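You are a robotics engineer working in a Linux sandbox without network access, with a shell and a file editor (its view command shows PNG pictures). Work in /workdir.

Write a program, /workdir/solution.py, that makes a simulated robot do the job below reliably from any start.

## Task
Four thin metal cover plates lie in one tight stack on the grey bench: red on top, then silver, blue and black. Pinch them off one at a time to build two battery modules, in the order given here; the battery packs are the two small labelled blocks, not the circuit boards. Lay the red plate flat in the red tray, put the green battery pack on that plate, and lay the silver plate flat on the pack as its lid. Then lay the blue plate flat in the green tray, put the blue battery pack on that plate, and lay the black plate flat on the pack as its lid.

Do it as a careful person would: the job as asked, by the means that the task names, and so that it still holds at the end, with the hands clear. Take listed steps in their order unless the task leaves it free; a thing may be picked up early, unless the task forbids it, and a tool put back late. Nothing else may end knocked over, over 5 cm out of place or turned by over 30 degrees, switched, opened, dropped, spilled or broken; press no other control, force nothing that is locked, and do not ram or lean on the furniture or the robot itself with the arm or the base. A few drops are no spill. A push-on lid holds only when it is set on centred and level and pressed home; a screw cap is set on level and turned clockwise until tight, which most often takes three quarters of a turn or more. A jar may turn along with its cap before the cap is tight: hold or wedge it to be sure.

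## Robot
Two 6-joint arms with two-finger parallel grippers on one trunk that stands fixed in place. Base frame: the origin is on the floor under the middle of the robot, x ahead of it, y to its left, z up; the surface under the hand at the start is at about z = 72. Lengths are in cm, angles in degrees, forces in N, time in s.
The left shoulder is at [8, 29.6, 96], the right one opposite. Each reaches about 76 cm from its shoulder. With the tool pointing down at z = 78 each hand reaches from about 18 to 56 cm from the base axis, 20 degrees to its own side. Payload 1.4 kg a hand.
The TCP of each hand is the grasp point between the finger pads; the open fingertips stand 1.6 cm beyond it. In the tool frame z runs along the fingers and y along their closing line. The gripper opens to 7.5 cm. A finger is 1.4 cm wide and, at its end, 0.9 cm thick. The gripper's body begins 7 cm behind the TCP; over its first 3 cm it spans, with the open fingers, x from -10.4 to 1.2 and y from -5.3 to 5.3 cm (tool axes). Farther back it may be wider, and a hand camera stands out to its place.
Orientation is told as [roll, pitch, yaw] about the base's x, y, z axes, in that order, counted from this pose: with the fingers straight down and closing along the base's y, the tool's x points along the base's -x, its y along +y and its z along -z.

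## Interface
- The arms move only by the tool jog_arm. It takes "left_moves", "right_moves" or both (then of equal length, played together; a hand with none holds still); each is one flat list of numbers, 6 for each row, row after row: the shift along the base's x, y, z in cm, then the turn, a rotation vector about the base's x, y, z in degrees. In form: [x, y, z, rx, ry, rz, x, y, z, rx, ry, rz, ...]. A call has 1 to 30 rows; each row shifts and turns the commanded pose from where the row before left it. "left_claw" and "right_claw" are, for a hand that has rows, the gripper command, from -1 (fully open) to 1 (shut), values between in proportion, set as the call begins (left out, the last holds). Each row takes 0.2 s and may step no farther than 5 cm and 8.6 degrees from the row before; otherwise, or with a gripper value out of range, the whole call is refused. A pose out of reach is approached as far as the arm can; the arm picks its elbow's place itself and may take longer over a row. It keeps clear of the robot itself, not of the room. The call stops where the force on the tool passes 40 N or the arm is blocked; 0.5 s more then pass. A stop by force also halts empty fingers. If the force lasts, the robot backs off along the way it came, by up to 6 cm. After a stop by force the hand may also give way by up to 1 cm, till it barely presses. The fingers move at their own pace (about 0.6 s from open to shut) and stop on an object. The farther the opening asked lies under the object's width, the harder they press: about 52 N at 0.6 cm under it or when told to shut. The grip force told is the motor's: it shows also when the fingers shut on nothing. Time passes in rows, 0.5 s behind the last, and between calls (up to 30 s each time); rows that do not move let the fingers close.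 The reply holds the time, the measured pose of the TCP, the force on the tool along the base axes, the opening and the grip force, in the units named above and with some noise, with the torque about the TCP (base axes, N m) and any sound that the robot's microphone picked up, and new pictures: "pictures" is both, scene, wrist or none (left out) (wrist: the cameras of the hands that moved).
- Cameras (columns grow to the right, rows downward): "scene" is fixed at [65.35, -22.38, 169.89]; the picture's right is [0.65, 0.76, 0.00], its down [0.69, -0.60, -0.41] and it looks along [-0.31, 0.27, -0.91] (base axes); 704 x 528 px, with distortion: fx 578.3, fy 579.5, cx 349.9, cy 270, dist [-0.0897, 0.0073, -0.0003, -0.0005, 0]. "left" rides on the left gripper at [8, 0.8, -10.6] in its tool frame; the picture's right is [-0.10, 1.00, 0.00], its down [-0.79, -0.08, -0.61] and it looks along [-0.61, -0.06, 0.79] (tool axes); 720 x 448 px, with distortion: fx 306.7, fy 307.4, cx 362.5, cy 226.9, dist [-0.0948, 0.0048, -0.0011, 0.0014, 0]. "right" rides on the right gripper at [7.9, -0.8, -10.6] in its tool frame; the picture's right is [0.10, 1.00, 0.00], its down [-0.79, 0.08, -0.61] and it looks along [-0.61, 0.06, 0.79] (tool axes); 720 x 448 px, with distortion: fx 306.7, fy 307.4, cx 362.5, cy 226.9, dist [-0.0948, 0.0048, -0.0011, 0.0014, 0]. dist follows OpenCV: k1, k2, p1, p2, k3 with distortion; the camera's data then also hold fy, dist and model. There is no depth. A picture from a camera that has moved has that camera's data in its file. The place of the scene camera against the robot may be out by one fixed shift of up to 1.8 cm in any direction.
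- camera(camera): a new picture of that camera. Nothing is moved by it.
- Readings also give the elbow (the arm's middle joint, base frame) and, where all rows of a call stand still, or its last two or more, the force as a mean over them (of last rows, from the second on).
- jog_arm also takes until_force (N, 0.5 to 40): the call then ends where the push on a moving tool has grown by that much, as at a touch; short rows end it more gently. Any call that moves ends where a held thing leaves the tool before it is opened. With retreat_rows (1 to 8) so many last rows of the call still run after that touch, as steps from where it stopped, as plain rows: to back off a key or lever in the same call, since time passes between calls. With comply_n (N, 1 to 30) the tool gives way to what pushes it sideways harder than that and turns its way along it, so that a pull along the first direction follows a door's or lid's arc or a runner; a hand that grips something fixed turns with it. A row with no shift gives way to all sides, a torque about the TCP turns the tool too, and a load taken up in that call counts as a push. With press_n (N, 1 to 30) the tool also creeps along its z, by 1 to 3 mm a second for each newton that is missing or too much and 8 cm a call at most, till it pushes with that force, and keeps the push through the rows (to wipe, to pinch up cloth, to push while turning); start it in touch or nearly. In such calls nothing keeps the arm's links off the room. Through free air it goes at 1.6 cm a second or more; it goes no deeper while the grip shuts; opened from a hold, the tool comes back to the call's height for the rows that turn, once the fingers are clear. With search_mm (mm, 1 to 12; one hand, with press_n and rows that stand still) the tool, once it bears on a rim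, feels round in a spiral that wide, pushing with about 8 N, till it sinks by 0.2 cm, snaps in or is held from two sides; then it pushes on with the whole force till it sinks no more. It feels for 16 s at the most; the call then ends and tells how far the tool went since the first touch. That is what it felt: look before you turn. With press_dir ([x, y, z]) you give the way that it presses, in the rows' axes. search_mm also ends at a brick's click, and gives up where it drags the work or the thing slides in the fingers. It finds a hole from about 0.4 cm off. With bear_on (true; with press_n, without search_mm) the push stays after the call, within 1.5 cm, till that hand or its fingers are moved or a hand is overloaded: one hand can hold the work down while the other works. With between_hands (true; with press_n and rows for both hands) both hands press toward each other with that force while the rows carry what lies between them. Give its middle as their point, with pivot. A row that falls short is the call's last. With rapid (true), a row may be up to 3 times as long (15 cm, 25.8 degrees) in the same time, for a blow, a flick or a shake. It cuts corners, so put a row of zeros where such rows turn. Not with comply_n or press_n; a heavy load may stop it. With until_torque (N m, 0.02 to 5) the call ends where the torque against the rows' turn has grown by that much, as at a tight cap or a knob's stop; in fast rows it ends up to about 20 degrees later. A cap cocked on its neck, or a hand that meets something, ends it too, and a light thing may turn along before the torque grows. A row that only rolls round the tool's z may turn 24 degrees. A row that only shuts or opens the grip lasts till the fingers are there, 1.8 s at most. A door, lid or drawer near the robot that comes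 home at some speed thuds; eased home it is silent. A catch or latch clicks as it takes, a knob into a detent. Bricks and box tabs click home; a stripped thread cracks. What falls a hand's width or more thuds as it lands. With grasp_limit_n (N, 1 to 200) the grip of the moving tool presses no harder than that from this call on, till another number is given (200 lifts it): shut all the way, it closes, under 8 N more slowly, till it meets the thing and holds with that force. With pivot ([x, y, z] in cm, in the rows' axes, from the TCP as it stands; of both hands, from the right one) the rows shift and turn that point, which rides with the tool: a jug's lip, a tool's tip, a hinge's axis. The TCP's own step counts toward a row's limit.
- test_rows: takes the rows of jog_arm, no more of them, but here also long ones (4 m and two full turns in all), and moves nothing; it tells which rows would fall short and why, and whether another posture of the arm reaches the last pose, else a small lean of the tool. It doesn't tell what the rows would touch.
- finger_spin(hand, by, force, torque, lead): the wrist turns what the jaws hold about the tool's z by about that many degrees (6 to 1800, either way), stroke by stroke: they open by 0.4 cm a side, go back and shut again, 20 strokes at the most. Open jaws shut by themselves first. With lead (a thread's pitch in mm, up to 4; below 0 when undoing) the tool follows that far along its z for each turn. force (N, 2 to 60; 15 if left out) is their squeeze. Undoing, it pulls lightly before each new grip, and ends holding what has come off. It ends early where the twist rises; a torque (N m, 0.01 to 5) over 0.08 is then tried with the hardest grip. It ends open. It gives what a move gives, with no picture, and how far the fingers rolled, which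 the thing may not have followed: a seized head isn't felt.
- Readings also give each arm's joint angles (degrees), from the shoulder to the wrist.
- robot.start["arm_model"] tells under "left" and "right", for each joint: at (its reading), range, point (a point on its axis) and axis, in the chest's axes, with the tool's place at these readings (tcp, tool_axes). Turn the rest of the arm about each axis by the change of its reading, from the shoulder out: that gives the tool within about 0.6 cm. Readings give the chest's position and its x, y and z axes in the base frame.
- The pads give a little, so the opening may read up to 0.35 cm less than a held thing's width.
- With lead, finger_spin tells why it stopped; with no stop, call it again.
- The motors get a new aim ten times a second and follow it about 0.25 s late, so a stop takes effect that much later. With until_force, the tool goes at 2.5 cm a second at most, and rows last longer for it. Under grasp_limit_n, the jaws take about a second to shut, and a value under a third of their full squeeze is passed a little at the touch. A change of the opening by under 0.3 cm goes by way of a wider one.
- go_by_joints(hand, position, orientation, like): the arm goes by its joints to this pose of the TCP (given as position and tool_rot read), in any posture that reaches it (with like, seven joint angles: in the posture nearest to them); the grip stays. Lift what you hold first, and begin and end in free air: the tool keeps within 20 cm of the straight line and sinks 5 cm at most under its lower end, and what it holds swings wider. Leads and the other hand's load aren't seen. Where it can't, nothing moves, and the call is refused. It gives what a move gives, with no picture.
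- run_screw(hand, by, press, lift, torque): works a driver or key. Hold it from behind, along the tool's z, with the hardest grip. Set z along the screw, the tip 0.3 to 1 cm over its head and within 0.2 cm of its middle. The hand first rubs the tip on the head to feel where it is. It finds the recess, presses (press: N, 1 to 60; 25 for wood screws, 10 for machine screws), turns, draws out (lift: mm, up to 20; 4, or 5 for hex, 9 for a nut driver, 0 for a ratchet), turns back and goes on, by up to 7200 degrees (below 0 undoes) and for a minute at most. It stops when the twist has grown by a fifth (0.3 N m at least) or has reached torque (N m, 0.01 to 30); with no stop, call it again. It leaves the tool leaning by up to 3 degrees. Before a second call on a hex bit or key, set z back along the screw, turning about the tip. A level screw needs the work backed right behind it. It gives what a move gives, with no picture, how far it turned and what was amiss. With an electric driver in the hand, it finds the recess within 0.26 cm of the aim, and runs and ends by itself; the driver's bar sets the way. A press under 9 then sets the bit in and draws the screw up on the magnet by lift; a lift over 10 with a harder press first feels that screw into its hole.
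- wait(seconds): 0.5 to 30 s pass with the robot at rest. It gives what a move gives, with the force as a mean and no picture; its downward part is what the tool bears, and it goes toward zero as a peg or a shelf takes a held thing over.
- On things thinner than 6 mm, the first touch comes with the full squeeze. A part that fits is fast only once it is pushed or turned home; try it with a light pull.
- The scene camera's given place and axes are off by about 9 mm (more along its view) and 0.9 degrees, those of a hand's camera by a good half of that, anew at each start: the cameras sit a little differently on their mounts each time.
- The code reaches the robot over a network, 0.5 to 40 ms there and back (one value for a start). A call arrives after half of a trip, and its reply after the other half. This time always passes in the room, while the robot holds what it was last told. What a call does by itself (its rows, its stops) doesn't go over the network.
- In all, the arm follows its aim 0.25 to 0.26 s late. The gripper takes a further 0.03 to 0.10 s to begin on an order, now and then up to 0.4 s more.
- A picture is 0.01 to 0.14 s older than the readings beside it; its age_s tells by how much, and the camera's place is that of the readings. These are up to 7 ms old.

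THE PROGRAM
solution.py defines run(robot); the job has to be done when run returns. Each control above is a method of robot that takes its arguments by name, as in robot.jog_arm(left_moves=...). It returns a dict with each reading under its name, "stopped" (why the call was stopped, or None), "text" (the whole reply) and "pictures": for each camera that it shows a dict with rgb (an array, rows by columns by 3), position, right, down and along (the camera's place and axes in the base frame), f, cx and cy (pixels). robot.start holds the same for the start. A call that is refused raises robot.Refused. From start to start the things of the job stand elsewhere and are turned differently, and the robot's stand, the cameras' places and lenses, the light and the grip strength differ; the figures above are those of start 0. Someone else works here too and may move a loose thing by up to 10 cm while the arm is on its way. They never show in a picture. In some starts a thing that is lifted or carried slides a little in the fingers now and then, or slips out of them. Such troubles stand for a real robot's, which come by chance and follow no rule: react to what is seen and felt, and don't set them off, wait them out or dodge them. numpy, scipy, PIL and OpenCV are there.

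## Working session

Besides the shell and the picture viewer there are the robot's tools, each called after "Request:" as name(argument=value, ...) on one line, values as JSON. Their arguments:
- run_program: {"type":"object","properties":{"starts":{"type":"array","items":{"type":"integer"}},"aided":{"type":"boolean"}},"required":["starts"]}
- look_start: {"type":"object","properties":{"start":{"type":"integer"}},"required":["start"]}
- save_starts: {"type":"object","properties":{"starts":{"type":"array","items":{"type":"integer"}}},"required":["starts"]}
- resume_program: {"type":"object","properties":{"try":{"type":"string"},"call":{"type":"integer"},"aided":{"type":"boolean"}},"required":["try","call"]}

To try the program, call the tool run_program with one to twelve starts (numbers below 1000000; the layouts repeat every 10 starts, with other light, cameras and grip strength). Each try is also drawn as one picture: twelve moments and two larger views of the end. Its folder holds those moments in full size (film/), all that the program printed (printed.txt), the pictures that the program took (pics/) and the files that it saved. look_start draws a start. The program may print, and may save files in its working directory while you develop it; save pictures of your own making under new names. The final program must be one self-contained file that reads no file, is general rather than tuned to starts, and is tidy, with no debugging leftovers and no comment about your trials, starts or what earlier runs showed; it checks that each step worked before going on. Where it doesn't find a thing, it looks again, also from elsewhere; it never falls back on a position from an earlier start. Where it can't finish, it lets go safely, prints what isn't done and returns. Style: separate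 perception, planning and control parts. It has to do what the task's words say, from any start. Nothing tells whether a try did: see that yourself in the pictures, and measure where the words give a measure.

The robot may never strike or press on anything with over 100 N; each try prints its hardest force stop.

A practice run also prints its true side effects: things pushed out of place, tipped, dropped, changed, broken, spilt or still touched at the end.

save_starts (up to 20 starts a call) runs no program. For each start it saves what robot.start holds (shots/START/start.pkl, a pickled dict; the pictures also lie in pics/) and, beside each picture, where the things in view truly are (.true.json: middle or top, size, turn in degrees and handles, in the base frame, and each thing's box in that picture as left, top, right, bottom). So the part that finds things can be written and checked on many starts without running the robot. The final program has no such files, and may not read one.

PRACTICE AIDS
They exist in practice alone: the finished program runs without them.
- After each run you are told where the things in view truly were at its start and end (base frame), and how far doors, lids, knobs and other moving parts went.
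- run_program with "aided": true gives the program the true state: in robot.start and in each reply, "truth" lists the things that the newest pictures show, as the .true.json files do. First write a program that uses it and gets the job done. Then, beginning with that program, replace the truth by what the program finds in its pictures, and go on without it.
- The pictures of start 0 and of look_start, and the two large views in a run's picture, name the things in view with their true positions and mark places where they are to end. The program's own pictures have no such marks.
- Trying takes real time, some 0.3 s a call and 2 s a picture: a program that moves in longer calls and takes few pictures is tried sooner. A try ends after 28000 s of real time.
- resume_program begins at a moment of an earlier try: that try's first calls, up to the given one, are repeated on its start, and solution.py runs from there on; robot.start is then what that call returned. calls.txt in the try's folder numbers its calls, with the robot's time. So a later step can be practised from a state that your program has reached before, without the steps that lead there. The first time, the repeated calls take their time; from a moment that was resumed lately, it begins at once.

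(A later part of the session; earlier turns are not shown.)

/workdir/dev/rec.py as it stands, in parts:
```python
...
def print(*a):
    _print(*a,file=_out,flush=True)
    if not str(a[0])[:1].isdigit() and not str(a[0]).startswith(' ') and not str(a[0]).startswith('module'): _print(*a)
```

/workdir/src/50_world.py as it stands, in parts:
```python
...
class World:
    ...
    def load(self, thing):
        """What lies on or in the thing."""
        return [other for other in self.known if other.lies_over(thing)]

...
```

```bash
cd /workdir; cat src/50_world.py src/60_planning.py
```

```text
# ---------------------------------------------------------------------------
# Perception: what lies where
# ---------------------------------------------------------------------------

def area_around(points, margin):
    """The part of the bench within a margin of these points."""
    places = np.clip(np.reshape(points, (-1, 3))[:, :2], *BENCH_AREA.T)
    return np.clip([places.min(0) - margin, places.max(0) + margin], *BENCH_AREA.T).T


class Thing:
    """A tray, pack or plate. It can only lie on things of a lower layer, which were there before it."""

    def __init__(self, colour, shape, layer, stacked_on=()):
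        self.colour, self.shape, self.layer, self.stacked_on = colour, shape, layer, stacked_on
        self.landmark = None
        self.whereabouts = BENCH_AREA

    def __str__(self):
        return f"the {self.colour} {self.shape.name}"

    @property
    def known(self):
        return self.whereabouts is None

    @property
    def pose(self):
        """Its origin is the middle of its underside."""
        return self.landmark.pose

    def heights(self, points):
        """Height of its upper side over or under these points; that of the bench where it is not."""
        pose, (length, width, height) = self.pose, self.shape.size
        local = pose.inverse @ points
        climb = (height - local[..., 2]) / pose.R[2, 2]
        x, y, _ = np.moveaxis(local + climb[..., None] * pose.R[2], -1, 0)
        heights = np.where(box(x, y, length, width), points[..., 2] + climb, BENCH_Z)
        return np.where(box(x, y, *TRAY_INSIDE), BENCH_Z + TRAY_FLOOR, heights) if self.shape is TRAY else heights

    def lies_over(self, other):
        points = self.pose @ self.shape.footprint(-0.3, spacing=0.8)
        return self.layer > other.layer and (other.heights(points) > BENCH_Z).any()

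    def walls_between(self, first, second):
        """Corners of those walls of this tray that have the two points on different sides."""
        walls = []
        for axis, sign in product((0, 1), (-1, 1)):
            beyond = sign * (self.pose.inverse @ [first, second])[:, axis] - TRAY_INSIDE[axis] / 2
            if beyond.prod() < 0:
                wall = TRAY.body
                wall[:, axis] = sign * np.maximum(sign * wall[:, axis], TRAY_INSIDE[axis] / 2)
                walls.append(self.pose @ wall)
        return walls


@dataclass
class Finding:
    """A pose that explains a picture, how well it does, and whether it takes a stack to lie beneath."""

    merit: float
    pose: Pose
    sighting: Sighting
    stacked: bool


class World:
    """The things of the job as last seen, and the ground that they make for one another."""

    FLAT = np.array([20.0, 20.0, 0.03, 0.2, 0.2, 60.0])
    TILTED = np.array([20.0, 20.0, 0.6, 12.0, 12.0, 60.0])
    NEARBY = np.array([0.4, 0.4, np.inf, np.inf, np.inf, 4.0])
    TILTS = np.tan(np.radians([2, 4, 7, 10, 14, 18, 23, 28, 34, 41]))
    SLOPES = np.array(list(product(np.r_[0, TILTS, -TILTS], repeat=2)))
    NUDGES = [Pose(attitude(heading) @ [1.3, 0, 0]).turned(turn)
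              for heading, turn in product(range(0, 360, 60), (-10, 10))]

    def __init__(self, start):
        self.calibration = Calibration(start)
        self.trays = {colour: Thing(colour, TRAY, 0) for colour in ("red", "green")}
        self.packs = {colour: Thing(colour, PACK, 1) for colour in ("green", "blue")}
        self.plates = {}
        for layer, colour in enumerate(("black", "blue", "silver", "red"), 2):
            self.plates[colour] = Thing(colour, PLATE, layer, list(self.plates.values()))
        self.things = [*self.trays.values(), *self.packs.values(), *self.plates.values()]

    @property
    def known(self):
        return [thing for thing in self.things if thing.known]

    def load(self, thing):
        """What lies on or in the thing."""
        return [other for other in self.known if other.lies_over(thing)]

    def ground(self, points, layer=np.inf, without=None):
        """Height, at these points, of the bench and of what lies on it beneath a layer."""
        things = [thing for thing in self.known if thing.layer < layer and thing is not without]
        return np.max([np.full(points.shape[:-1], BENCH_Z)] + [thing.heights(points) for thing in things], axis=0)

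    def gap(self, thing, pose, margin):
        """The least height of the thing's underside, widened by a margin, over the ground."""
        points = pose @ thing.shape.footprint(margin)
        return (points[:, 2] - self.ground(points, thing.layer)).min()

    def rest(self, thing, pose):
        """How the thing comes to lie on the ground, with its middle and heading as in this pose."""
        level, grid = Pose.level(*pose.p[:2], BENCH_Z, pose.yaw), thing.shape.footprint(-0.3)
        heights = (self.ground(level @ grid, thing.layer) - self.SLOPES @ grid[:, :2].T).max(1)
        best = np.argmin(heights + 0.15 * np.linalg.norm(self.SLOPES, axis=1))
        pitch, roll = np.degrees(np.arctan(self.SLOPES[best]))
        return Pose([*pose.p[:2], heights[best]], attitude(pose.yaw, pitch, roll))

    def in_place(self, thing, under):
        """Whether the thing lies flat within a tray, or flat and square on another thing."""
        offset = under.pose.inverse @ thing.pose
        if under.shape is TRAY:
            x, y, _ = (offset @ ring(thing.shape.size[0], thing.shape.size[1] + 1.8, 0.05, 0)).T
            placed, height = box(x, y, *TRAY_INSIDE).all(), TRAY_FLOOR
        else:
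            placed = np.linalg.norm(offset.p[:2]) < 0.7 and abs(wrapped(offset.yaw, 180)) < 8
            height = under.shape.size[2]
        return placed and offset.tilt < 3 and abs(offset.p[2] - height) < 0.17

    def spread(self, pose):
        return self.FLAT if pose.tilt < 3 else self.TILTED

    def put(self, thing, pose, nearby=NEARBY):
        """Takes the thing to be about at this pose."""
        thing.landmark = self.calibration.include(Landmark(pose, np.minimum(self.spread(pose), nearby)))
        thing.whereabouts = None

    def lift(self, thing):
        """Takes the thing off the ground; wherever it comes down, it is on top."""
        thing.whereabouts = area_around(thing.pose.p, 8)
        thing.landmark, thing.stacked_on = None, ()
        thing.layer = 1 + max(other.layer for other in self.things)

    def unblocked(self, view, thing, pose):
        """The view without what may hide the thing at this pose."""
        solids = [other.pose @ other.shape.body for other in self.known if other.layer > thing.layer]
        if thing.shape is not TRAY and pose.p[2] < BENCH_Z + 0.9:
            solids += [wall for tray in self.trays.values() if tray.known and tray.pose.distance(pose) < 18
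                       for wall in tray.walls_between(view.pose.p, pose.p)]
        return view.behind(solids, 2)

    def track(self, view, thing):
        """Fits the thing where it is expected; tells whether it is there, or None if that is out of view."""
        clear = self.unblocked(view, thing, thing.pose)
        if share_in_view(clear, thing.shape, thing.pose) < 0.3:
            return None
        doubt = self.calibration.doubt(view, thing.landmark)
        seen = fit_outline(clear, thing.shape, thing.colour, thing.pose, doubt)
        if seen is None or seen.support < 0.62 or seen.surprise > 25:
            return False
        self.calibration.add(view, thing.landmark, seen)
        return True

    def fit(self, view, thing, guess, stacked):
        """Fits the thing as it could lie, on the ground or on its stack, while it looks as in the guess."""
        ray = guess.p - view.pose.p
        height = BENCH_Z + PLATE.size[2] * len(thing.stacked_on) if stacked else self.rest(thing, guess).p[2]
        start = guess.shifted(ray * (height - guess.p[2]) / ray[2])
        start = start if stacked else self.rest(thing, start)
        doubt = view.doubt_at(start) + np.diag(np.minimum(self.spread(start), 1.5 * self.NEARBY)) ** 2
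        seen = fit_outline(self.unblocked(view, thing, start), thing.shape, thing.colour, start, doubt)
        if seen is None or seen.visible < 0.45:
            return None
        tilted = start.tilt >= 3
        pose = seen.pose if tilted else Pose(np.r_[seen.pose.p[:2], start.p[2]], start.R).turned(seen.pose.yaw - start.yaw)
        play = 0.6 if tilted else 0.15
        if not stacked and (self.gap(thing, pose, -0.6) < -play or self.gap(thing, pose, 0.3) > play):
            return None
        for other in self.plates.values():
            alike = other is not thing and other.colour in GREYS and thing.colour in GREYS
            if alike and other.known and other.pose.distance(pose) < 2 and not self.load(other):
                return None
        return Finding(seen.support * seen.visible ** 0.3 + 0.05 * stacked - 0.06 * tilted, pose, seen, stacked)

    def best_fit(self, view, thing, guesses):
        ways = product(guesses, thing.shape.turns, {False, bool(thing.stacked_on)})
        findings = [self.fit(view, thing, guess.turned(turn), stacked) for guess, turn, stacked in ways]
        return max(filter(None, findings), key=lambda finding: finding.merit, default=None)

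    def seek(self, view, thing, area):
        """Searches an area of the view for the thing, lying flat or leaning; tells whether it is found."""
        levels = BENCH_Z + np.array([0.0] if thing.shape is TRAY else [0.3, 1.4, 2.6])
        scored = [found for level in levels for found in search(view, thing.shape, thing.colour, level, area, 3)]
        guesses = [pose for _, pose in sorted(scored, key=lambda found: -found[0])]
        best = self.best_fit(view, thing, guesses)
        if thing.shape is not TRAY and (best is None or best.merit < 0.8):
            nudged = [guess @ nudge for guess in guesses[:3] for nudge in self.NUDGES]
            best = self.best_fit(view, thing, guesses + nudged)
        if best is None or best.merit < 0.62:
            return False
        self.relocate(thing, best)
        self.calibration.add(view, thing.landmark, best.sighting)
        return True

    def relocate(self, thing, finding):
        """Puts the thing where it was found, along with what lay on it and the stack that it lies on."""
        pose = finding.pose
        if thing.landmark:
            if thing.shape is not PACK and abs(wrapped(pose.yaw - thing.pose.yaw)) > 90:
                pose = pose.turned(180)
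            for other in self.load(thing):
                self.put(other, pose @ thing.pose.inverse @ other.pose)
        if finding.stacked and not all(plate.known and plate.pose.distance(pose) < 2.5 for plate in thing.stacked_on):
            for level, plate in enumerate(thing.stacked_on):
                self.put(plate, Pose.level(*pose.p[:2], BENCH_Z + level * PLATE.size[2], pose.yaw))
        self.put(thing, finding.pose, nearby=np.inf)

    def update(self, view, thing):
        """Looks for the thing where it was and around there; tells whether it is seen."""
        return self.track(view, thing) or self.seek(view, thing, area_around(thing.pose.p, 13))

    def face_shows(self, view, plate):
        """Whether what is in view of the plate's face has its colour."""
        colours = view.colours(view.project(plate.pose @ plate.shape.footprint(-0.4))[None])[0]
        colours = colours[np.isfinite(colours[:, 0])]
        return len(colours) < 10 or np.mean(purity(colours, plate.colour) > 1) > 0.3

    def bare(self, view, point, radius):
        """Whether there is nothing but the bench around this point."""
        offsets = np.array(list(product(*[np.linspace(-radius, radius, 25)] * 2, [0.0])))
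        points = point + offsets[np.linalg.norm(offsets, axis=1) <= radius]
        colours = view.colours(view.project(points)[None])[0]
        plain = (np.abs(colours - np.median(colours, axis=0)).max(1) < 0.22) & (purity(colours, "silver") > 1)
        return plain.mean() > 0.99 and np.median(colours) > 0.6 and (self.ground(points) == BENCH_Z).all()


# ---------------------------------------------------------------------------
# Planning
# ---------------------------------------------------------------------------

@dataclass
class Grip:
    """A way to take a thing across its width: the hand, in the thing's axes, as it closes and as it holds."""

    side: str
    closing: Pose
    holding: Pose
    shallow: bool
    cost: float = 0.0
    spin: float = 0.0


class Planner:
    """Chooses grips, places, viewpoints and routes that the arms reach without strain."""

    RELAY_COST = 9.0
    PINCH_DEPTH = 0.11
    HAND_CORNERS = np.array([[x, y, z] for (x, z), y in product(((10.4, 8.6), (-10.5, 10.0)), (-4.0, 4.0))])

    def __init__(self, world):
        self.world, self.models = world, world.calibration.models

    def strain(self, side, hand):
        """How near this pose is to the ends of the arm's reach (infinite beyond), and the wrist's spin."""
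        model = self.models[side]
        joints = model.joints_for(hand)
        if joints is None or not 29 < joints[2] < 150:
            return np.inf, 0.0
        if (joints < model.chain.limits[:, 0] + 4).any() or (joints > model.chain.limits[:, 1] - 4).any():
            return np.inf, 0.0
        return (max(0, 50 - joints[2]) / 18) ** 2 + (max(0, abs(joints[5]) - 95) / 20) ** 2, joints[5]

    def column_strain(self, side, hand):
        """The same for coming down to this pose from above."""
        strain, spin = self.strain(side, hand)
        return (strain if np.isinf(strain) else max(strain, self.strain(side, hand.raised(6))[0])), spin

    def has_room(self, thing, hand):
        """Whether the opened hand, at this pose by the thing, is clear of all else."""
        inner, outer = thing.shape.size[1] / 2, thing.shape.opening / 2
        layers = ((0.0, -0.4, 0.3, outer + 0.55), (0.9, -0.9, 1.1, outer + 0.8), (2.2, -1.0, 1.4, outer + 1.0))
        points = hand @ np.array([[x, sign * y, z] for z, back, front, reach in layers for x, y, sign in
                                  product(np.linspace(back, front, 5), np.arange(reach, inner, -0.3), (-1, 1))])
        clear = points[:, 2] > self.world.ground(points, thing.layer + 0.5 * (thing.shape is PACK), thing) - 0.12
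        return clear.all() and (hand @ self.HAND_CORNERS)[:, 2].min() > BENCH_Z + 3.5

    def ways_to_grip(self, shape, rolls=True):
        """Every grip on a thing of this shape, for no arm as yet, with what its awkwardness costs."""
        if shape is PLATE:
            ways = [(Pose([0, 0, shape.size[2] - depth], attitude(0, lean)) @ Pose([0.25 * bool(lean), 0, 0]),
                     0, depth == self.PINCH_DEPTH, (lean / 6) ** 2)
                    for depth, lean in product((0.65, self.PINCH_DEPTH), (0, 7, 14))]
        else:
            ways = [(Pose([0.8 * np.tan(np.radians(lean)), 0, 0.65 + lean / 150], attitude(0, lean)),
                     roll, False, (lean / 16) ** 2 + abs(roll) / 3)
                    for lean, roll in product((0, 8, 16, 24, 31), (0, 7, -7, 14, -14, 21, -21) if rolls else (0,))]
        for (holding, roll, shallow, cost), turn in product(ways, (Pose(), Pose().turned(180))):
            closing = holding.raised(2.2 * np.sin(np.radians(abs(roll)))) @ Pose(R=attitude(0, 0, roll))
            yield Grip(None, turn @ closing, turn @ holding, shallow, cost + 0.3 * shallow)

    def grips(self, thing, pose, rolls=True):
        """The grips with which the arms can take the thing from this pose, the easiest first."""
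        grips = []
        for grip in self.ways_to_grip(thing.shape, rolls):
            hand = pose @ grip.closing
            reaches = [(side, *self.column_strain(side, hand)) for side in SIDES]
            reaches = [reach for reach in reaches if np.isfinite(reach[1])]
            deep_enough = grip.shallow or thing.shape is PACK or self.has_room(thing, hand.raised(-0.4))
            if reaches and deep_enough and self.has_room(thing, hand):
                grips += [replace(grip, side=side, cost=grip.cost + strain, spin=spin) for side, strain, spin in reaches]
        return sorted(grips, key=lambda grip: grip.cost)

    def facing(self, grip, goal):
        """The cost of bringing a held thing to the goal the easier way round, and the goal turned that way."""
        options = []
        for turned in (goal, goal.turned(180)):
            strain, spin = self.column_strain(grip.side, turned @ grip.holding)
            options.append((strain + abs(spin - grip.spin) / 200, turned))
        return min(options, key=lambda option: option[0])

    def transfer(self, grips, goal, limit=np.inf):
        """The cost, under a limit, of the best of these grips for bringing a thing to the goal, and that grip."""
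        best, tried = (limit, None), set()
        for grip in grips:
            key = grip.side, grip.holding.p.tobytes(), grip.holding.R.tobytes()
            if grip.cost < best[0] and key not in tried:
                tried.add(key)
                cost = grip.cost + self.facing(grip, goal)[0]
                best = (cost, grip) if cost < best[0] else best
        return best

    def module_place(self, tray, parts):
        """The pose in the tray at which the parts, each given with its grips, are stacked most easily."""
        places = [((along / 4) ** 2 + (across / 1.8) ** 2 + (0.8 if yaw % 90 else 0),
                   tray.pose @ Pose.level(along, across, TRAY_FLOOR, yaw))
                  for along, across, yaw in product((0, 2, -2, 4.3, -4.3), (0, 1.4, -1.4), range(0, 180, 15))]
        plate, best, lowest = parts[0][0], None, np.inf
        for cost, place in sorted(places, key=lambda option: option[0]):
            if cost >= lowest:
                break
            room = np.vstack([place @ PLATE.footprint(0.8), place @ ring(2.0, PLATE.opening + 2.2, 0.05, 0.0)])
            if np.abs(self.world.ground(room, without=plate) - place.p[2]).max() > 0.15:
                continue
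            goal = place
            for thing, grips in parts:
                direct, grip = self.transfer(grips, goal, min(self.RELAY_COST, lowest - cost))
                cost += direct
                if grip is None and cost < lowest:
                    cost += self.transfer(self.grips(thing, goal, rolls=False), goal)[0]
                goal = goal.raised(thing.shape.size[2])
            if cost < lowest:
                best, lowest = place, cost
        return best

    def spare_place(self, view, thing, grips, near, onward=None):
        """A bare spot of the bench, and a grip for it, from which an arm can bring the thing on to a goal."""
        points = [np.array([x, y, BENCH_Z]) for x, y in product(range(24, 57, 3), range(-42, 43, 3))]
        best, lowest = (None, None), np.inf
        for detour, point in sorted(((np.linalg.norm(point - near) / 10, point) for point in points),
                                    key=lambda option: option[0]):
            if detour < lowest and self.world.bare(view, point, 5.5):
                for spot in (Pose(point, attitude(yaw)) for yaw in (0, 45, 90, 135)):
                    cost, grip = self.transfer(grips, spot, lowest - detour)
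                    if grip and onward:
                        cost += self.transfer(self.grips(thing, spot, rolls=False), onward, self.RELAY_COST)[0]
                    if grip and detour + cost < lowest:
                        best, lowest = (spot, grip), detour + cost
        return best

    def drag(self, thing):
        """The arm, and the poses from which to which its fingertips slide the thing to where it can be gripped."""
        pose, best, lowest = thing.pose, None, np.inf
        reach = np.array(thing.shape.size[:2]) / 2 - 1.2
        for distance, heading in product((2.0, 3.5, 5.0, 7.0, 9.0), range(0, 360, 30)):
            way = attitude(heading)[:, 0]
            stations = [self.world.rest(thing, pose.shifted(way * part)) for part in np.arange(0, distance + 0.1, 0.5)]
            cost, end = distance / 4 + stations[-1].tilt / 4, stations[-1]
            if cost >= lowest or np.diff([station.p[2] for station in stations]).max() > 0.12:
                continue
            lead = (way + 10 * pose.R[:, 2]) @ pose.R
            tip = pose @ [*(lead[:2] / np.abs(lead[:2] / reach).max()), thing.shape.size[2]]
            ...
```

```bash
cd /workdir; cat src/70_control.py dev/base.py dev/e8.py dev/rec.py dev/load.py
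```

```text
# ---------------------------------------------------------------------------
# Control
# ---------------------------------------------------------------------------

class Setback(Exception):
    """A step did not work; the job looks again and retries."""


class Arm:
    """Moves one hand to true poses, aiming each joint beyond its goal by what friction holds it back."""

    FRICTION = np.array([0.25, 0.65, 0.45, 0.3, 0.2, 0.2])
    SHOULDER = np.array([0.0, 1.0, 0.0, 0.0, 0.0, 0.0])

    def __init__(self, robot, model):
        self.robot, self.model, self.chain, self.side = robot, model, model.chain, model.chain.side
        self.read(robot.start)
        self.aim = self.joints
        self.lag, self.lag_joints, self.landings = np.zeros(6), np.zeros(6), 0

    def read(self, reading):
        self.reading = reading
        self.joints = self.chain.read_joints(reading)
        self.opening = reading[self.side + "_opening"]
        self.squeeze = reading[self.side + "_grasp_force"]

    def tool_at(self, joints):
        return self.chain.forward(joints)[0] @ Chain.TOOL_IN_HAND

    @property
    def hand(self):
        return self.model.hand(self.joints)

    def joints_for(self, hand):
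        joints = self.model.joints_for(hand)
        if joints is None or (joints < self.chain.limits[:, 0]).any() or (joints > self.chain.limits[:, 1]).any():
            raise Setback(f"a pose is out of the {self.side} arm's reach")
        return joints

    def send(self, aims, **options):
        """Commands these joint angles one after the other."""
        rows = []
        for aim in aims:
            step = self.tool_at(self.aim).step_to(self.tool_at(aim))
            count = int(max(np.linalg.norm(step[:3]) / 4.8, np.linalg.norm(step[3:]) / 8.3)) + 1
            rows += [step / count] * count
            self.aim = aim
        for first in range(0, len(rows), 30):
            moves = {self.side + "_moves": np.ravel(rows[first:first + 30]).tolist()}
            self.read(self.robot.jog_arm(**moves, **options))
            if self.reading["stopped"] or "out of reach" in self.reading["text"]:
                self.aim = self.joints
                raise Setback(f"the {self.side} arm stopped: {self.reading['stopped'] or 'out of reach'}")

    def anchor(self):
        """Sets the robot's commanded pose outright, so that it is known from here on."""
        hand = self.chain.forward(self.aim)[0]
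        yaw, pitch, roll = Rotation.from_matrix(hand.R).as_euler("ZYX", degrees=True)
        self.read(self.robot.go_by_joints(hand=self.side, position=self.tool_at(self.aim).p.tolist(),
                                          orientation=[roll, pitch, yaw], like=np.insert(self.aim, 2, 0).tolist()))

    def aims_along(self, path, speed):
        """Aims that ease along a path of joint angles at up to that many cm a row."""
        tools = [self.tool_at(joints) for joints in path]
        steps = np.array([before.step_to(after) for before, after in zip(tools, tools[1:])])
        efforts = np.maximum(np.linalg.norm(steps[:, :3], axis=1), np.linalg.norm(steps[:, 3:], axis=1) / 2.2)
        marks = np.r_[0, np.cumsum(efforts + 1e-6)]
        shares = (1 - np.cos(np.linspace(0, np.pi, int(1.57 * marks[-1] / speed) + 4))) / 2
        joints = np.transpose([np.interp(shares * marks[-1], marks, angles) for angles in np.transpose(path)])
        senses = np.clip(np.diff(joints, axis=0) / np.diff(shares)[:, None] / 0.6, -1, 1)
        return list(joints[1:] + self.FRICTION * senses)

    def travel(self, goal, speed=3.5):
        """Swings to a pose; the joints turn evenly, so the way stays within reach."""
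        aims = self.aims_along(np.linspace(self.joints, self.joints_for(goal), 12), speed)
        self.send(aims + aims[-1:])

    def slide(self, goal, speed=1.2):
        """Goes to a pose along a straight line."""
        start = self.hand
        step = start.step_to(goal)
        between = [Pose(start.p + share * step[:3], rotation(share * step[3:]) @ start.R)
                   for share in np.linspace(0.2, 1, 5)]
        aims = self.aims_along([self.joints] + [self.joints_for(hand) for hand in between], speed)
        self.send(aims + aims[-1:])

    def hop(self, goal):
        """Rises 2 cm over a pose and comes down on it, always alike, so that the joints lag alike."""
        joints = self.joints_for(goal)
        rise = self.joints_for(goal.raised(2)) - joints
        if np.abs(joints - self.lag_joints).max() > 8:
            self.lag, self.landings = -self.FRICTION * np.clip(rise / 0.6, -1, 1), 0
        self.lag_joints = joints
        low = joints + self.lag
        top = low + rise - 1.2 * self.SHOULDER
        clear = self.aim + rise / 2 - 1.2 * self.SHOULDER
        descent = [low + share * rise for share in (0.75, 0.5, 0.25, 0, 0, 0)]
        self.send([clear, top, top, *descent, low - 0.65 * self.lag])
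        return joints - self.joints

    def land(self, goal, tolerance):
        """Hops onto a pose in free air, learning the lag, until its height is met within the tolerance."""
        for _ in range(25):
            shortfall = self.hop(goal)
            self.landings += 1
            self.lag = self.lag + shortfall * max(1 / self.landings, 0.25)
            error = self.hand.step_to(goal)
            if abs(error[2]) < tolerance and np.linalg.norm(error[:2]) < 0.13 + tolerance:
                return
        raise Setback(f"the {self.side} hand does not settle")

    def feel_down(self, expected, depth):
        """Comes down on a pose and, by the shoulder alone, lower until something bears the hand."""
        self.land(expected.raised(0.7), 0.15)
        joints = self.joints_for(expected)
        press = self.SHOULDER / abs(self.chain.forward(joints)[1][2, 1])
        self.send(np.linspace(self.aim, joints + self.lag, 4)[1:])
        for lower in np.arange(0.55, depth + 0.6, 0.3):
            before = self.hand
            self.send([joints + self.lag + lower * press] * 2)
            if self.hand.p[2] > max(before.p[2] - 0.15, expected.p[2] - lower + 0.33):
                return self.hand
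        raise Setback(f"the {self.side} hand felt nothing beneath it")

    def relax(self):
        """Takes the push off the shoulder."""
        self.send([self.aim + self.SHOULDER * (self.joints - self.aim)] * 2)

    def lift(self, height):
        """Rises from a touch, at first by the shoulder alone so as to drag nothing along."""
        goal = self.hand.raised(height)
        self.send([self.aim + self.SHOULDER * (self.joints - self.aim - angle) for angle in (0.5, 1.0, 1.5)])
        self.slide(goal, speed=0.8)

    def set_opening(self, opening):
        claw = float(np.clip(1 - 2 * opening / FULL_OPENING, -1, 1))
        self.send([self.aim], **{self.side + "_claw": claw})

class Job:
    def __init__(s,robot):
        s.robot=robot; s.world=World(robot.start); s.cal=s.world.calibration; s.planner=Planner(s.cal.models)
        s.arms={h:Arm(robot,s.cal.models[h]) for h in SIDES}; s.held=None; s.parked={h:False for h in SIDES}
    def park(s,arm):
        if s.parked[arm.side]: return
        sg=1 if arm.side=='left' else -1
        if arm.hand.p[2]<CARRY_Z+2: arm.slide(arm.hand.raised(CARRY_Z+3-arm.hand.p[2]),speed=2)
        arm.travel(Pose.level(30,sg*48,90,sg*30)); s.parked[arm.side]=True
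    def use(s,side):
        s.park(s.arms['left' if side=='right' else 'right']); s.parked[side]=False; return s.arms[side]
    def look(s,arm,tag,*things):
        cam=arm.side if arm else 'scene'
        o=s.robot.camera(camera=cam); v=View(cam,o['pictures'][cam],arm.joints if arm else None); s.cal.place(v)
        if arm:
            v=v.behind([arm.hand@S for S in hand_solids(arm.opening)],7)
            v0=v
            if s.held:
                t,inh=s.held
                if t.colour not in('silver','black'):
                    f=fit_outline(v,t.shape,t.colour,arm.hand@inh,np.diag([.3,.2,.15,2,3,3])**2)
                    if f:
                        new=arm.hand.inverse@f.pose; print('    held %.2f %.2f'%(f.visible,f.support),(inh.inverse@new).twist)
                v=v.behind([arm.hand@inh@t.shape.body],6)
            for t in s.world.trays.values():
                if t.pose.distance(arm.hand)<24: s.world.locate(v,t,roam=t.pose.distance(arm.hand)<12)
        out=[]
        for t in things:
            if t.colour in('silver','black'): continue
            ok=s.world.locate(v,t,72.6 if t.shape is PLATE else 72,roam=not arm or t.support is None); f=t.last
            out.append('%s %s %s'%(t.name,ok,'%.2f %.2f'%(f.visible,f.support) if f else ''))
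        print(s.robot.n,'t%.0f'%s.robot.t,'look',cam,tag,out)
        s.robot.views.append(dict(n=s.robot.n,tag=tag,cam=cam,pic=s.robot.pic,joints=v.joints,opening=arm.opening if arm else None,pose=v.pose.twist,doubt=v.doubt,hand=arm.hand.twist if arm else None,
            held=(s.held[0].name,s.held[1].twist) if s.held else None,things={t.name:t.pose.twist for t in s.world.things if t.landmark},truth=s.robot.truth,focus=[t.name for t in things]))
    def calibrate(s,side):
        arm=s.use(side); tray=s.world.trays['red' if side=='left' else 'green']; sh=arm.chain.points[0]
        rad=np.degrees(np.arctan2(*(tray.pose.p-sh)[1::-1])); sg=1 if side=='left' else -1
        for yaw,lean,z in ((-75*sg,0,14),(-30*sg,25,11),(0,0,11),(45*sg,0,9),(90*sg,0,9)):
            h=s.planner.viewpoint(side,tray.pose.p,rad+yaw,lean,72+z)
            if h is None: continue
            arm.travel(h); s.look(arm,'cal')
    def plates(s):
        return sorted([(t['centre'][2],*t['centre'][:2],t['yaw'],t['tilt']) for t in s.robot.truth if 'plate' in t['name']],reverse=True)
    def run(s):
        W=s.world
        for a in s.arms.values(): s.park(a); a.anchor()
        t=W.plates['red']; pk=W.packs['green']; s.look(None,'scene',*W.trays.values(),t,pk); s.calibrate('right'); arm=s.arms['right']
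        grip=Pose([0,0,.2]); G=lambda: Pose.level(*t.pose.p[:2],72.6,t.pose.yaw).turned(s.planner.ends('right',t.pose,grip)[1])@grip
        arm.set_opening(6.2); arm.travel(G().raised(6)); s.look(arm,'pick6',t); arm.slide(G().raised(2.5)); s.look(arm,'pick2',t)
        top=G(); Z={-1:[],1:[]}
        for sg in (-1,1):
            c=arm.feel_down(top@Pose([0,-sg*1.3,0]),.8); Z[sg].append((c@[0,sg*arm.opening/2,0])[2]); arm.lift(.8); top=top.raised(Z[sg][-1]-top.p[2])
        s.look(arm,'touched',t); z0=np.mean(list(Z.values())); roll=np.degrees((np.mean(Z[1])-np.mean(Z[-1]))/6.2); out=[]
        for k in range(6):
            g=G(); hand=Pose([*g.p[:2],z0-.11],rotation(g.R[:,0]*roll)@g.R); arm.land(hand,.03); arm.set_opening(4.7 if k%2==0 else 4.55); h=arm.hand; t0=s.robot.t; f=arm.squeeze
            try:
                arm.lift(1.5)
                for j in range(8): arm.hop(h.raised(1))
                s.robot.camera(camera='right'); res='ok tilt %d'%s.plates()[0][4]; arm.feel_down(h,.5); arm.relax()
            except Setback as e: res='SLIP %.0fs'%(s.robot.t-t0)
            out.append('d%.2f %.0fN %s'%(z0-h.p[2],f,res))
            arm.set_opening(6.2); arm.slide(h.raised(2.5)); s.world.put(t,g,72.6,World.NEARBY); s.look(arm,'again',t)
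            if abs(s.plates()[0][0]-72.7)>.05 or t.pose.distance(Pose([*s.plates()[1][1:3],0]))>2: break
        print('R',out)
        s.calibrate('left'); arm=s.arms['left']; t=pk
        for k in range(2):
            hand=min((v for (side,lean),v in s.planner.pick_ups(PACK,t.pose).items() if side=='left'),key=lambda v:v[0])[1]; arm.travel(hand.raised(6)); s.look(arm,'pick6',t)
        grip=t.pose.inverse@hand; arm.slide(hand); arm.set_opening(3.3); arm.lift(2); out=[]
        try:
            for k in range(7):
                s.robot.camera(camera='left'); p=min((q for q in s.robot.truth if 'pack' in q['name']),key=lambda q:np.linalg.norm(q['centre']-arm.hand.p))
                out.append((np.round(arm.hand.inverse@p['centre'],1).tolist(),p['tilt']))
                for j in range(5): arm.hop(hand.raised(1.5))
        except Setback as e: out.append('SLIP')
        print('P',out)
def run(robot):
    r=Rec(robot)
    try: Job(r).run()
    except Setback as e: print('SETBACK',e)
    finally: r.save()


# ---- dev recorder ----
import pickle, time as _time
np.set_printoptions(precision=2, suppress=True, linewidth=200)
class Rec:
    def __init__(s, robot):
        s.r=robot; s.start=robot.start; s.Refused=robot.Refused; s.n=0; s.log=[]; s.views=[]; s.truth={}; s.t=0; s.note(robot.start)
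    def note(s,o):
        if o.get('truth'): s.truth=o['truth']
        s.t=o.get('time_s',s.t)
    def __getattr__(s, name):
        def call(*a,**k):
            o=getattr(s.r,name)(*a,**k); s.n+=1; s.note(o)
            s.log.append((name,k,{a:b for a,b in o.items() if a!='pictures'}))
            if o.get('stopped'): print('   STOP',s.n,o['stopped'])
            for c,p in (o.get('pictures') or {}).items(): s.pic=dict({a:b for a,b in p.items() if a!='rgb'},png=cv2.imencode('.png',p['rgb'])[1])
            return o
        return call
    def save(s):
        st={k:v for k,v in s.start.items() if k!='pictures'}; st['pictures']={c:{a:b for a,b in p.items() if a!='rgb'} for c,p in s.start['pictures'].items()}
        pickle.dump(dict(start=st,log=s.log,views=s.views),open('rec.pkl','wb'))
_out=open('out.txt','w'); _print=print
def print(*a):
    _print(*a,file=_out,flush=True)
    if not str(a[0])[:1].isdigit() and not str(a[0]).startswith(' ') and not str(a[0]).startswith('module'): _print(*a)
import glob,pickle,os,json,sys
import numpy as np, cv2
np.set_printoptions(precision=2,suppress=True,linewidth=200)
SRC=''.join(open(f).read() for f in sorted(glob.glob('/workdir/src/[0-9]*.py')))
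open('/tmp/sol_src.py','w').write(SRC)
exec(compile(SRC,'/tmp/sol_src.py','exec'))
def shot(s): return pickle.load(open(f'/workdir/shots/{s}/start.pkl','rb'))
def show(ims,cols=2,name='a'):
    ims=list(ims); H=max(i.shape[0] for i in ims); W=max(i.shape[1] for i in ims)
    ims=[cv2.copyMakeBorder(i,0,H-i.shape[0],0,W-i.shape[1],0) for i in ims]
    while len(ims)%cols: ims.append(np.zeros_like(ims[0]))
    cv2.imwrite(f'/workdir/pics/{name}.png',np.vstack([np.hstack(ims[k:k+cols]) for k in range(0,len(ims),cols)])[:,:,::-1])
def draw(im,v,shape,pose,col=(255,255,0)):
    for c,_ in shape.contours:
        for p in outline(v,pose,c)[1]:
            if 0<=p[0]<im.shape[1]-1 and 0<=p[1]<im.shape[0]-1: im[int(p[1]+.5),int(p[0]+.5)]=col
def rec(run): return pickle.load(open(f'/workdir/runs/{run}/rec.pkl','rb'))
def getview(run,V):
    if 'png' in V['pic']: rgb=cv2.imdecode(V['pic']['png'],1)
    else:
        fs=[f for f in glob.glob(f"/workdir/runs/{run}/pics/*_{V['cam']}.json") if np.abs(np.array(json.load(open(f))['position'])-V['pic']['position']).max()<.012]
        if not fs: return None
        rgb=cv2.imread(fs[0][:-4]+'png')[:,:,::-1].copy()
    v=View(V['cam'],dict(V['pic'],rgb=rgb),V['joints']); v.pose=Pose.of_twist(V['pose']); v.doubt=V['doubt']; v.rgb=rgb
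    return v
def crop(v,p,half=80,size=280,im=None):
    c=v.project(np.array(p)); return cv2.resize(cv2.getRectSubPix(v.rgb if im is None else im,(2*half,2*half),(float(c[0]),float(c[1]))),(size,size),interpolation=cv2.INTER_CUBIC)
```

View /workdir/start0/pics/000_scene.png

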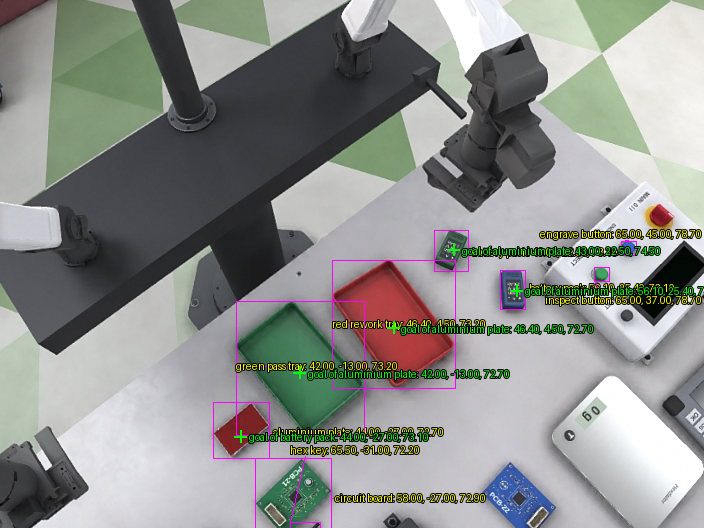

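```bash
cd /workdir; ls runs; cat dev/e4.py; cat dev/e7.py; python3 -c "
import json
d=json.load(open('shots/0/pics/'+sorted(__import__('os').listdir('shots/0/pics'))[-1])) if 0 else None
import glob
print(glob.glob('shots/0/**',recursive=True))
"; cat shots/0/pics/*scene.true.json | head -c 3000
```

```text
002_start0
003_start0
004_start0
004_start17
004_start27
004_start7
005_start1
006_start0
006_start2
006_start3
006_start4
006_start6
006_start9
007_start6
008_start6
008_start9
009_start6
009_start9
010_start3
010_start6
011_start2
011_start3
011_start6
012_start1
012_start3
012_start5
012_start8

class Job:
    def __init__(s,robot):
        s.robot=robot; s.world=World(robot.start); s.cal=s.world.calibration; s.planner=Planner(s.cal.models)
        s.arms={h:Arm(robot,s.cal.models[h]) for h in SIDES}; s.held=None; s.parked={h:False for h in SIDES}
    def park(s,arm):
        if s.parked[arm.side]: return
        sg=1 if arm.side=='left' else -1
        if arm.hand.p[2]<CARRY_Z+2: arm.slide(arm.hand.raised(CARRY_Z+3-arm.hand.p[2]),speed=2)
        arm.travel(Pose.level(30,sg*48,90,sg*30)); s.parked[arm.side]=True
    def use(s,side):
        s.park(s.arms['left' if side=='right' else 'right']); s.parked[side]=False; return s.arms[side]
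    def look(s,arm,tag,*things):
        cam=arm.side if arm else 'scene'
        o=s.robot.camera(camera=cam); v=View(cam,o['pictures'][cam],arm.joints if arm else None); s.cal.place(v)
        if arm:
            v=v.behind([arm.hand@S for S in hand_solids(arm.opening)],7)
            v0=v
            if s.held:
                t,inh=s.held
                if t.colour not in('silver','black'):
                    f=fit_outline(v,t.shape,t.colour,arm.hand@inh,np.diag([.3,.2,.15,2,3,3])**2)
                    if f:
                        new=arm.hand.inverse@f.pose; print('    held %.2f %.2f'%(f.visible,f.support),(inh.inverse@new).twist)
                v=v.behind([arm.hand@inh@t.shape.body],6)
            for t in s.world.trays.values():
                if t.pose.distance(arm.hand)<24: s.world.locate(v,t,roam=t.pose.distance(arm.hand)<12)
        out=[]
        for t in things:
            if t.colour in('silver','black'): continue
            ok=s.world.locate(v,t,72.6 if t.shape is PLATE else 72,roam=not arm or t.support is None); f=t.last
            out.append('%s %s %s'%(t.name,ok,'%.2f %.2f'%(f.visible,f.support) if f else ''))
        print(s.robot.n,'t%.0f'%s.robot.t,'look',cam,tag,out)
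        s.robot.views.append(dict(n=s.robot.n,tag=tag,cam=cam,pic=s.robot.pic,joints=v.joints,opening=arm.opening if arm else None,pose=v.pose.twist,doubt=v.doubt,hand=arm.hand.twist if arm else None,
            held=(s.held[0].name,s.held[1].twist) if s.held else None,things={t.name:t.pose.twist for t in s.world.things if t.landmark},truth=s.robot.truth,focus=[t.name for t in things]))
    def calibrate(s,side):
        arm=s.use(side); tray=s.world.trays['red' if side=='left' else 'green']; sh=arm.chain.points[0]
        rad=np.degrees(np.arctan2(*(tray.pose.p-sh)[1::-1])); sg=1 if side=='left' else -1
        for yaw,lean,z in ((-75*sg,0,14),(-30*sg,25,11),(0,0,11),(45*sg,0,9),(90*sg,0,9)):
            h=s.planner.viewpoint(side,tray.pose.p,rad+yaw,lean,72+z)
            if h is None: continue
            arm.travel(h); s.look(arm,'cal')
        print('  errors',arm.model.errors,'lag',arm.bias,arm.friction)
    def aside(s,arm,hand):
        return min((hand.shifted(attitude(hand.yaw)@d) for d in ([1.5,6.5,0],[1.5,-6.5,0],[-1,7,0],[-1,-7,0])),key=lambda h:s.planner.strain(arm.side,h))
    def pick(s,t,goal):
        for k in range(3):
            cost,side,hand=s.planner.transfer(t.shape,s.planner.pick_ups(t.shape,t.pose),goal)
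            arm=s.use(side); grip=t.pose.inverse@hand; old=t.pose
            if k==0: arm.set_opening(6.2 if t.shape is PLATE else 7)
            if arm.hand.p[2]<CARRY_Z-1: arm.slide(arm.hand.raised(CARRY_Z-arm.hand.p[2]))
            arm.travel(hand.raised(CARRY_Z-hand.p[2])); s.look(arm,'pick6',t)
            if t.pose.distance(old)<1.5: break
        print(' grip',t.name,side,'cost %.1f'%cost,grip.twist,arm.joints)
        arm.slide((t.pose@grip).raised(2.5)); s.look(arm,'pick2',t)
        hand=Pose.level(*t.pose.p[:2],t.landmark.anchor.p[2],t.pose.yaw)@grip
        if t.shape is PLATE:
            top=hand.raised(PINCH_DEPTH); zs=[]
            for sg in (-1,1):
                c=arm.feel_down(top@Pose([0,-sg*1.2,0]),.8); zs.append((c@[0,sg*arm.opening/2,0])[2]); arm.slide(c.raised(.8))
                top=top.raised(zs[-1]-top.p[2])
            roll=np.degrees((zs[1]-zs[0])/(arm.opening-2.4+2.4))
            hand=Pose([*hand.p[:2],np.mean(zs)-PINCH_DEPTH],rotation(attitude(hand.yaw)[:,0]*roll)@hand.R)
            n=s.robot.n; arm.land(hand,.035); e=hand.step_to(arm.hand); arm.set_opening(4.7)
            print('  touch',np.array(zs)-t.surface,'roll %.2f'%roll,'landings',(s.robot.n-n-1)//2,e,'closed',hand.step_to(arm.hand),arm.opening,arm.squeeze)
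        else:
            arm.slide(hand); arm.set_opening(3.3); print('  closed',hand.step_to(arm.hand),arm.opening,arm.squeeze)
        pose=t.pose.turned(180*(grip.R[0,0]<0)); s.held=(t,arm.hand.inverse@pose); below=t.support; t.landmark=None
        if below: s.world.put(below,pose,pose.p[2]-.2,World.NEARBY)
        h=arm.hand; arm.slide(h.raised(1),speed=.4); d=h.raised(1).step_to(arm.hand); arm.slide(h.raised(CARRY_Z-pose.p[2])); print('  lift',d,arm.opening,arm.squeeze); s.look(arm,'lifted')
        if below: arm.slide(s.aside(arm,arm.hand),speed=2); s.look(arm,'rest',below)
        return arm
    def place(s,arm,on,rel):
        t,inh=s.held; grip=inh.inverse
        def goal():
            g=on.pose@rel; g=Pose.level(*g.p[:2],on.surface,g.yaw); return g.turned(s.planner.ends(arm.side,g,grip)[1])
        g=goal(); up=(g@grip).raised(CARRY_Z-g.p[2]); arm.travel(s.aside(arm,up),speed=2.5); s.look(arm,'target',on)
        g=goal(); arm.travel((g@grip).raised(CARRY_Z-g.p[2]),speed=2); s.look(arm,'over')
        g=goal(); c=arm.feel_down(g@grip,.8); print('  set',t.name,(g@grip).step_to(c),arm.opening,arm.squeeze,arm.joints)
        arm.set_opening(6.5); s.held=None; s.world.put(t,g,on.surface,World.NEARBY); t.support=on
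        h=arm.hand; arm.slide(h.raised(1),speed=.4); arm.slide(h.raised(3)); s.look(arm,'placed3',t); arm.slide(h.raised(7)); s.look(arm,'placed7',t)
        print('  result',(g.inverse@t.pose).twist)
    def run(s):
        W=s.world
        for a in s.arms.values(): s.park(a)
        P=list(W.plates.values())
        s.look(None,'scene',*W.trays.values(),*W.packs.values(),P[0])
        for a,b in zip(P,P[1:]): a.support=b
        s.calibrate('left'); s.calibrate('right')
        for tray,base,pack,lid in ((W.trays['red'],P[0],W.packs['green'],P[1]),(W.trays['green'],P[2],W.packs['blue'],P[3])):
            pu=s.planner.pick_ups(PLATE,base.pose); t0=_time.process_time()
            rel=s.planner.module_place(tray,[(PLATE,pu),(PACK,s.planner.pick_ups(PACK,pack.pose)),(PLATE,pu)]); print('module',rel.twist,'%.1fs'%(_time.process_time()-t0))
            for t,on in ((base,tray),(pack,base),(lid,pack)):
                r=rel if on is tray else Pose()
                arm=s.pick(t,(on.pose@r).raised(0 if on is tray else on.shape.size[2])); s.place(arm,on,r)
                if t is not base or 1: s.park(arm); s.look(None,'scene')
def run(robot):
    r=Rec(robot)
    try: Job(r).run()
    except Setback as e: print('SETBACK',e)
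    finally: r.save()
    def plates(s):
        return sorted([(t['centre'][2],*t['centre'][:2],t['yaw'],t['tilt']) for t in s.robot.truth if 'plate' in t['name']],reverse=True)
    def run(s):
        W=s.world; x=[t for t in s.robot.truth if t['name'].startswith('red')][0]['centre']; START=min(KEY,key=lambda k:np.hypot(*(np.array(KEY[k])-x[:2])))
        for a in s.arms.values(): s.park(a); a.anchor()
        t=W.plates['red']; s.look(None,'scene',*W.trays.values(),t); s.calibrate('right'); arm=s.arms['right']
        lean={6:0,3:16,2:24,5:8,1:16}[START];grip=Pose([0,0,.2],attitude(0,lean)); G=lambda: Pose.level(*t.pose.p[:2],72.6,t.pose.yaw).turned(s.planner.ends('right',t.pose,grip)[1])@grip
        arm.set_opening(6.2); arm.travel(G().raised(6)); s.look(arm,'pick6',t); arm.slide(G().raised(2.5)); s.look(arm,'pick2',t)
        top=G(); Z={-1:[],1:[]}; p0=s.plates()
        for sg in (-1,1,-1,1):
            c=arm.feel_down(top@Pose([0,-sg*1.3,0]),.8); Z[sg].append((c@[0,sg*arm.opening/2,0])[2]); arm.lift(.8); top=top.raised(Z[sg][-1]-top.p[2])
        s.look(arm,'touched',t); print('T',np.array(list(Z.values())).ravel()-72.8,'moved',np.abs(np.array(s.plates())-p0).max(0))
        z0=np.mean(list(Z.values())); roll=np.degrees((np.mean(Z[1])-np.mean(Z[-1]))/6.2)
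        for d in (.1,.08,.06,.04,.02,0,-.02,-.04,.12,.14,.16,.18,.2,.22):
            p0=s.plates(); g=G(); hand=Pose([*g.p[:2],z0-d],rotation(attitude(g.yaw)[:,0]*roll)@g.R); n=s.robot.n
            arm.land(hand,.025); e=hand.step_to(arm.hand); n=s.robot.n-n; arm.set_opening(4.7); h=arm.hand; o,f=arm.opening,arm.squeeze
            
            try: arm.lift(1.5)
            except Setback: print('  slipped')
            s.robot.camera(camera='right'); p1=s.plates(); o1,f1=arm.opening,arm.squeeze
            if f1>5: arm.feel_down(h,.5); arm.relax()
            arm.set_opening(6.2); arm.lift(2.5); s.world.put(t,g,72.6,World.NEARBY); s.look(arm,'again',t)
            print('D n%d land %.3f closed %.3f side %.2f | %.2f %.0f | %.2f %.0f | up %d'%(n,d-e[2],z0-h.p[2],e[:3]@g.R[:,1],o,f,o1,f1,sum(p[0]>73.2 for p in p1)),'2nd',(np.array(p1[1])-p0[1])[1:4],'after',(np.array(s.plates()[0])-p0[0])[1:4])
            if sum(p[0]>73.2 for p in p1)>1: break
def run(robot):
    r=Rec(robot)
    try: Job(r).run()
    except Setback as e: print('SETBACK',e)
    finally: r.save()
KEY={6: [43.3, 8.1], 3: [32.7, 10.6], 2: [42.8, 13.1], 5: [36.2, 2.9], 1: [33.6, 4.8]}
['shots/0/', 'shots/0/start.pkl', 'shots/0/pics', 'shots/0/pics/000_scene.png', 'shots/0/pics/000_left.json', 'shots/0/pics/000_left.png', 'shots/0/pics/000_scene.json', 'shots/0/pics/000_scene.true.json', 'shots/0/pics/000_right.true.json', 'shots/0/pics/000_right.png', 'shots/0/pics/000_left.true.json', 'shots/0/pics/000_right.json']
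{"time_s": 0.0, "things": [{"name": "aluminium plate", "centre": [44.0, -27.0, 72.7], "size": [8.0, 5.0, 0.2], "yaw": -90.0, "tilt": 0, "foot_top_z": [72.6, 72.8], "box": [213, 402, 269, 458]}, {"name": "red rework tray", "centre": [46.4, 4.5, 73.2], "size": [20.0, 13.0, 2.5], "yaw": 173.0, "tilt": 0, "foot_top_z": [72.0, 74.5], "box": [332, 260, 455, 388]}, {"name": "battery pack", "centre": [43.0, 22.5, 73.1], "size": [3.8, 7.0, 2.2], "yaw": -158.0, "tilt": 0, "foot_top_z": [72.0, 74.2], "box": [434, 230, 468, 271]}, {"name": "aluminium plate", "centre": [44.0, -27.0, 72.5], "size": [8.0, 5.0, 0.2], "yaw": -90.0, "tilt": 0, "foot_top_z": [72.4, 72.6]}, {"name": "aluminium plate", "centre": [44.0, -27.0, 72.3], "size": [8.0, 5.0, 0.2], "yaw": -90.0, "tilt": 0, "foot_top_z": [72.2, 72.4]}, {"name": "green pass tray", "centre": [42.0, -13.0, 73.2], "size": [20.0, 13.0, 2.5], "yaw": 0.0, "tilt": 0, "foot_top_z": [72.0, 74.5], "box": [236, 301, 364, 435]}, {"name": "battery pack", "centre": [56.1, 25.4, 73.1], "size": [3.8, 7.0, 2.2], "yaw": -132.0, "tilt": 0, "foot_top_z": [72.0, 74.2], "box": [500, 270, 525, 309]}, {"name": "aluminium plate", "centre": [44.0, -27.0, 72.1], "size": [8.0, 5.0, 0.2], "yaw": -90.0, "tilt": 0, "foot_top_z": [72.0, 72.2]}, {"name": "flash button", "centre": [59.2, -49.0, 77.2], "handles": [[59.2, -49.0, 77.7]], "moves": "slides", "axis": [0.0, 0.0, -1.0], "now": -0.0, "shut_open": [0.0, 0.4]}, {"name": "test button", "centre": [59.2, -44.0, 77.2], "handles": [[59.2, -44.0, 77.7]], "moves": "slides", "axis": [0.0, 0.0, -1.0], "now": -0.0, "shut_open": [0.0, 0.4]}, {"name": "inspect button", "centre": [65.0, 37.0, 78.7], "handles": [[65.0, 37.0, 79.2]], "moves": "slides", "axis": [0.0, 0.0, -1.0], "now": -0.0, "shut_open": [0.0, 0.4], "box": [594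, 267, 609, 281]}, {"name": "tester lid clamp", "centre": [67.1, -61.8, 81.7], "handles": [[67.5, -61.8, 82.3]], "moves": "turns", "axis": [0.0, 0.0, 1.0], "pivot": [67.5, -61.8, 80.3], "now": 90.0, "shut_open": [0.0, 90.0]}, {"name": "circuit board", "centre": [58.0, -27.0, 72.9], "size": [10.0, 7.0, 1.9], "yaw": -86.0, "tilt": 0, "foot_top_z": [72.0, 73.8], "box": [255, 458, 331, 538]}, {"name": "engrave button", "centre": [65.0, 45.0, 78.7], "handles": [[65.0, 45.0, 79.2]], "moves": "slides", "axis": [0.0, 0.0, -1.0], "now": -0.0, "shut_open": [0.0, 0.4], "box": [621, 241, 636, 255]}, {"name": "tester lid", "centre": [72.8, -52.0, 80.0], "handles": [[66.5, -52.0, 83.3]], "moves": "turns", "axis": [0.0, 1.0, 0.0], "pivot": [81.0, -52.0, 79.9], "now": -0.0, "shut_open": [0.0, 100.0]}, {"name": "hex key", "centre": [65.5, -31.0, 72.2], "size": [9.5, 3.6, 0.5], "yaw": -85.0, "tilt": 0, "foot_top_z": [72.0, 72.5], "handles": [[63.9, -30.2, 72.2]], "box": [290, 522, 320, 552]}]}
```

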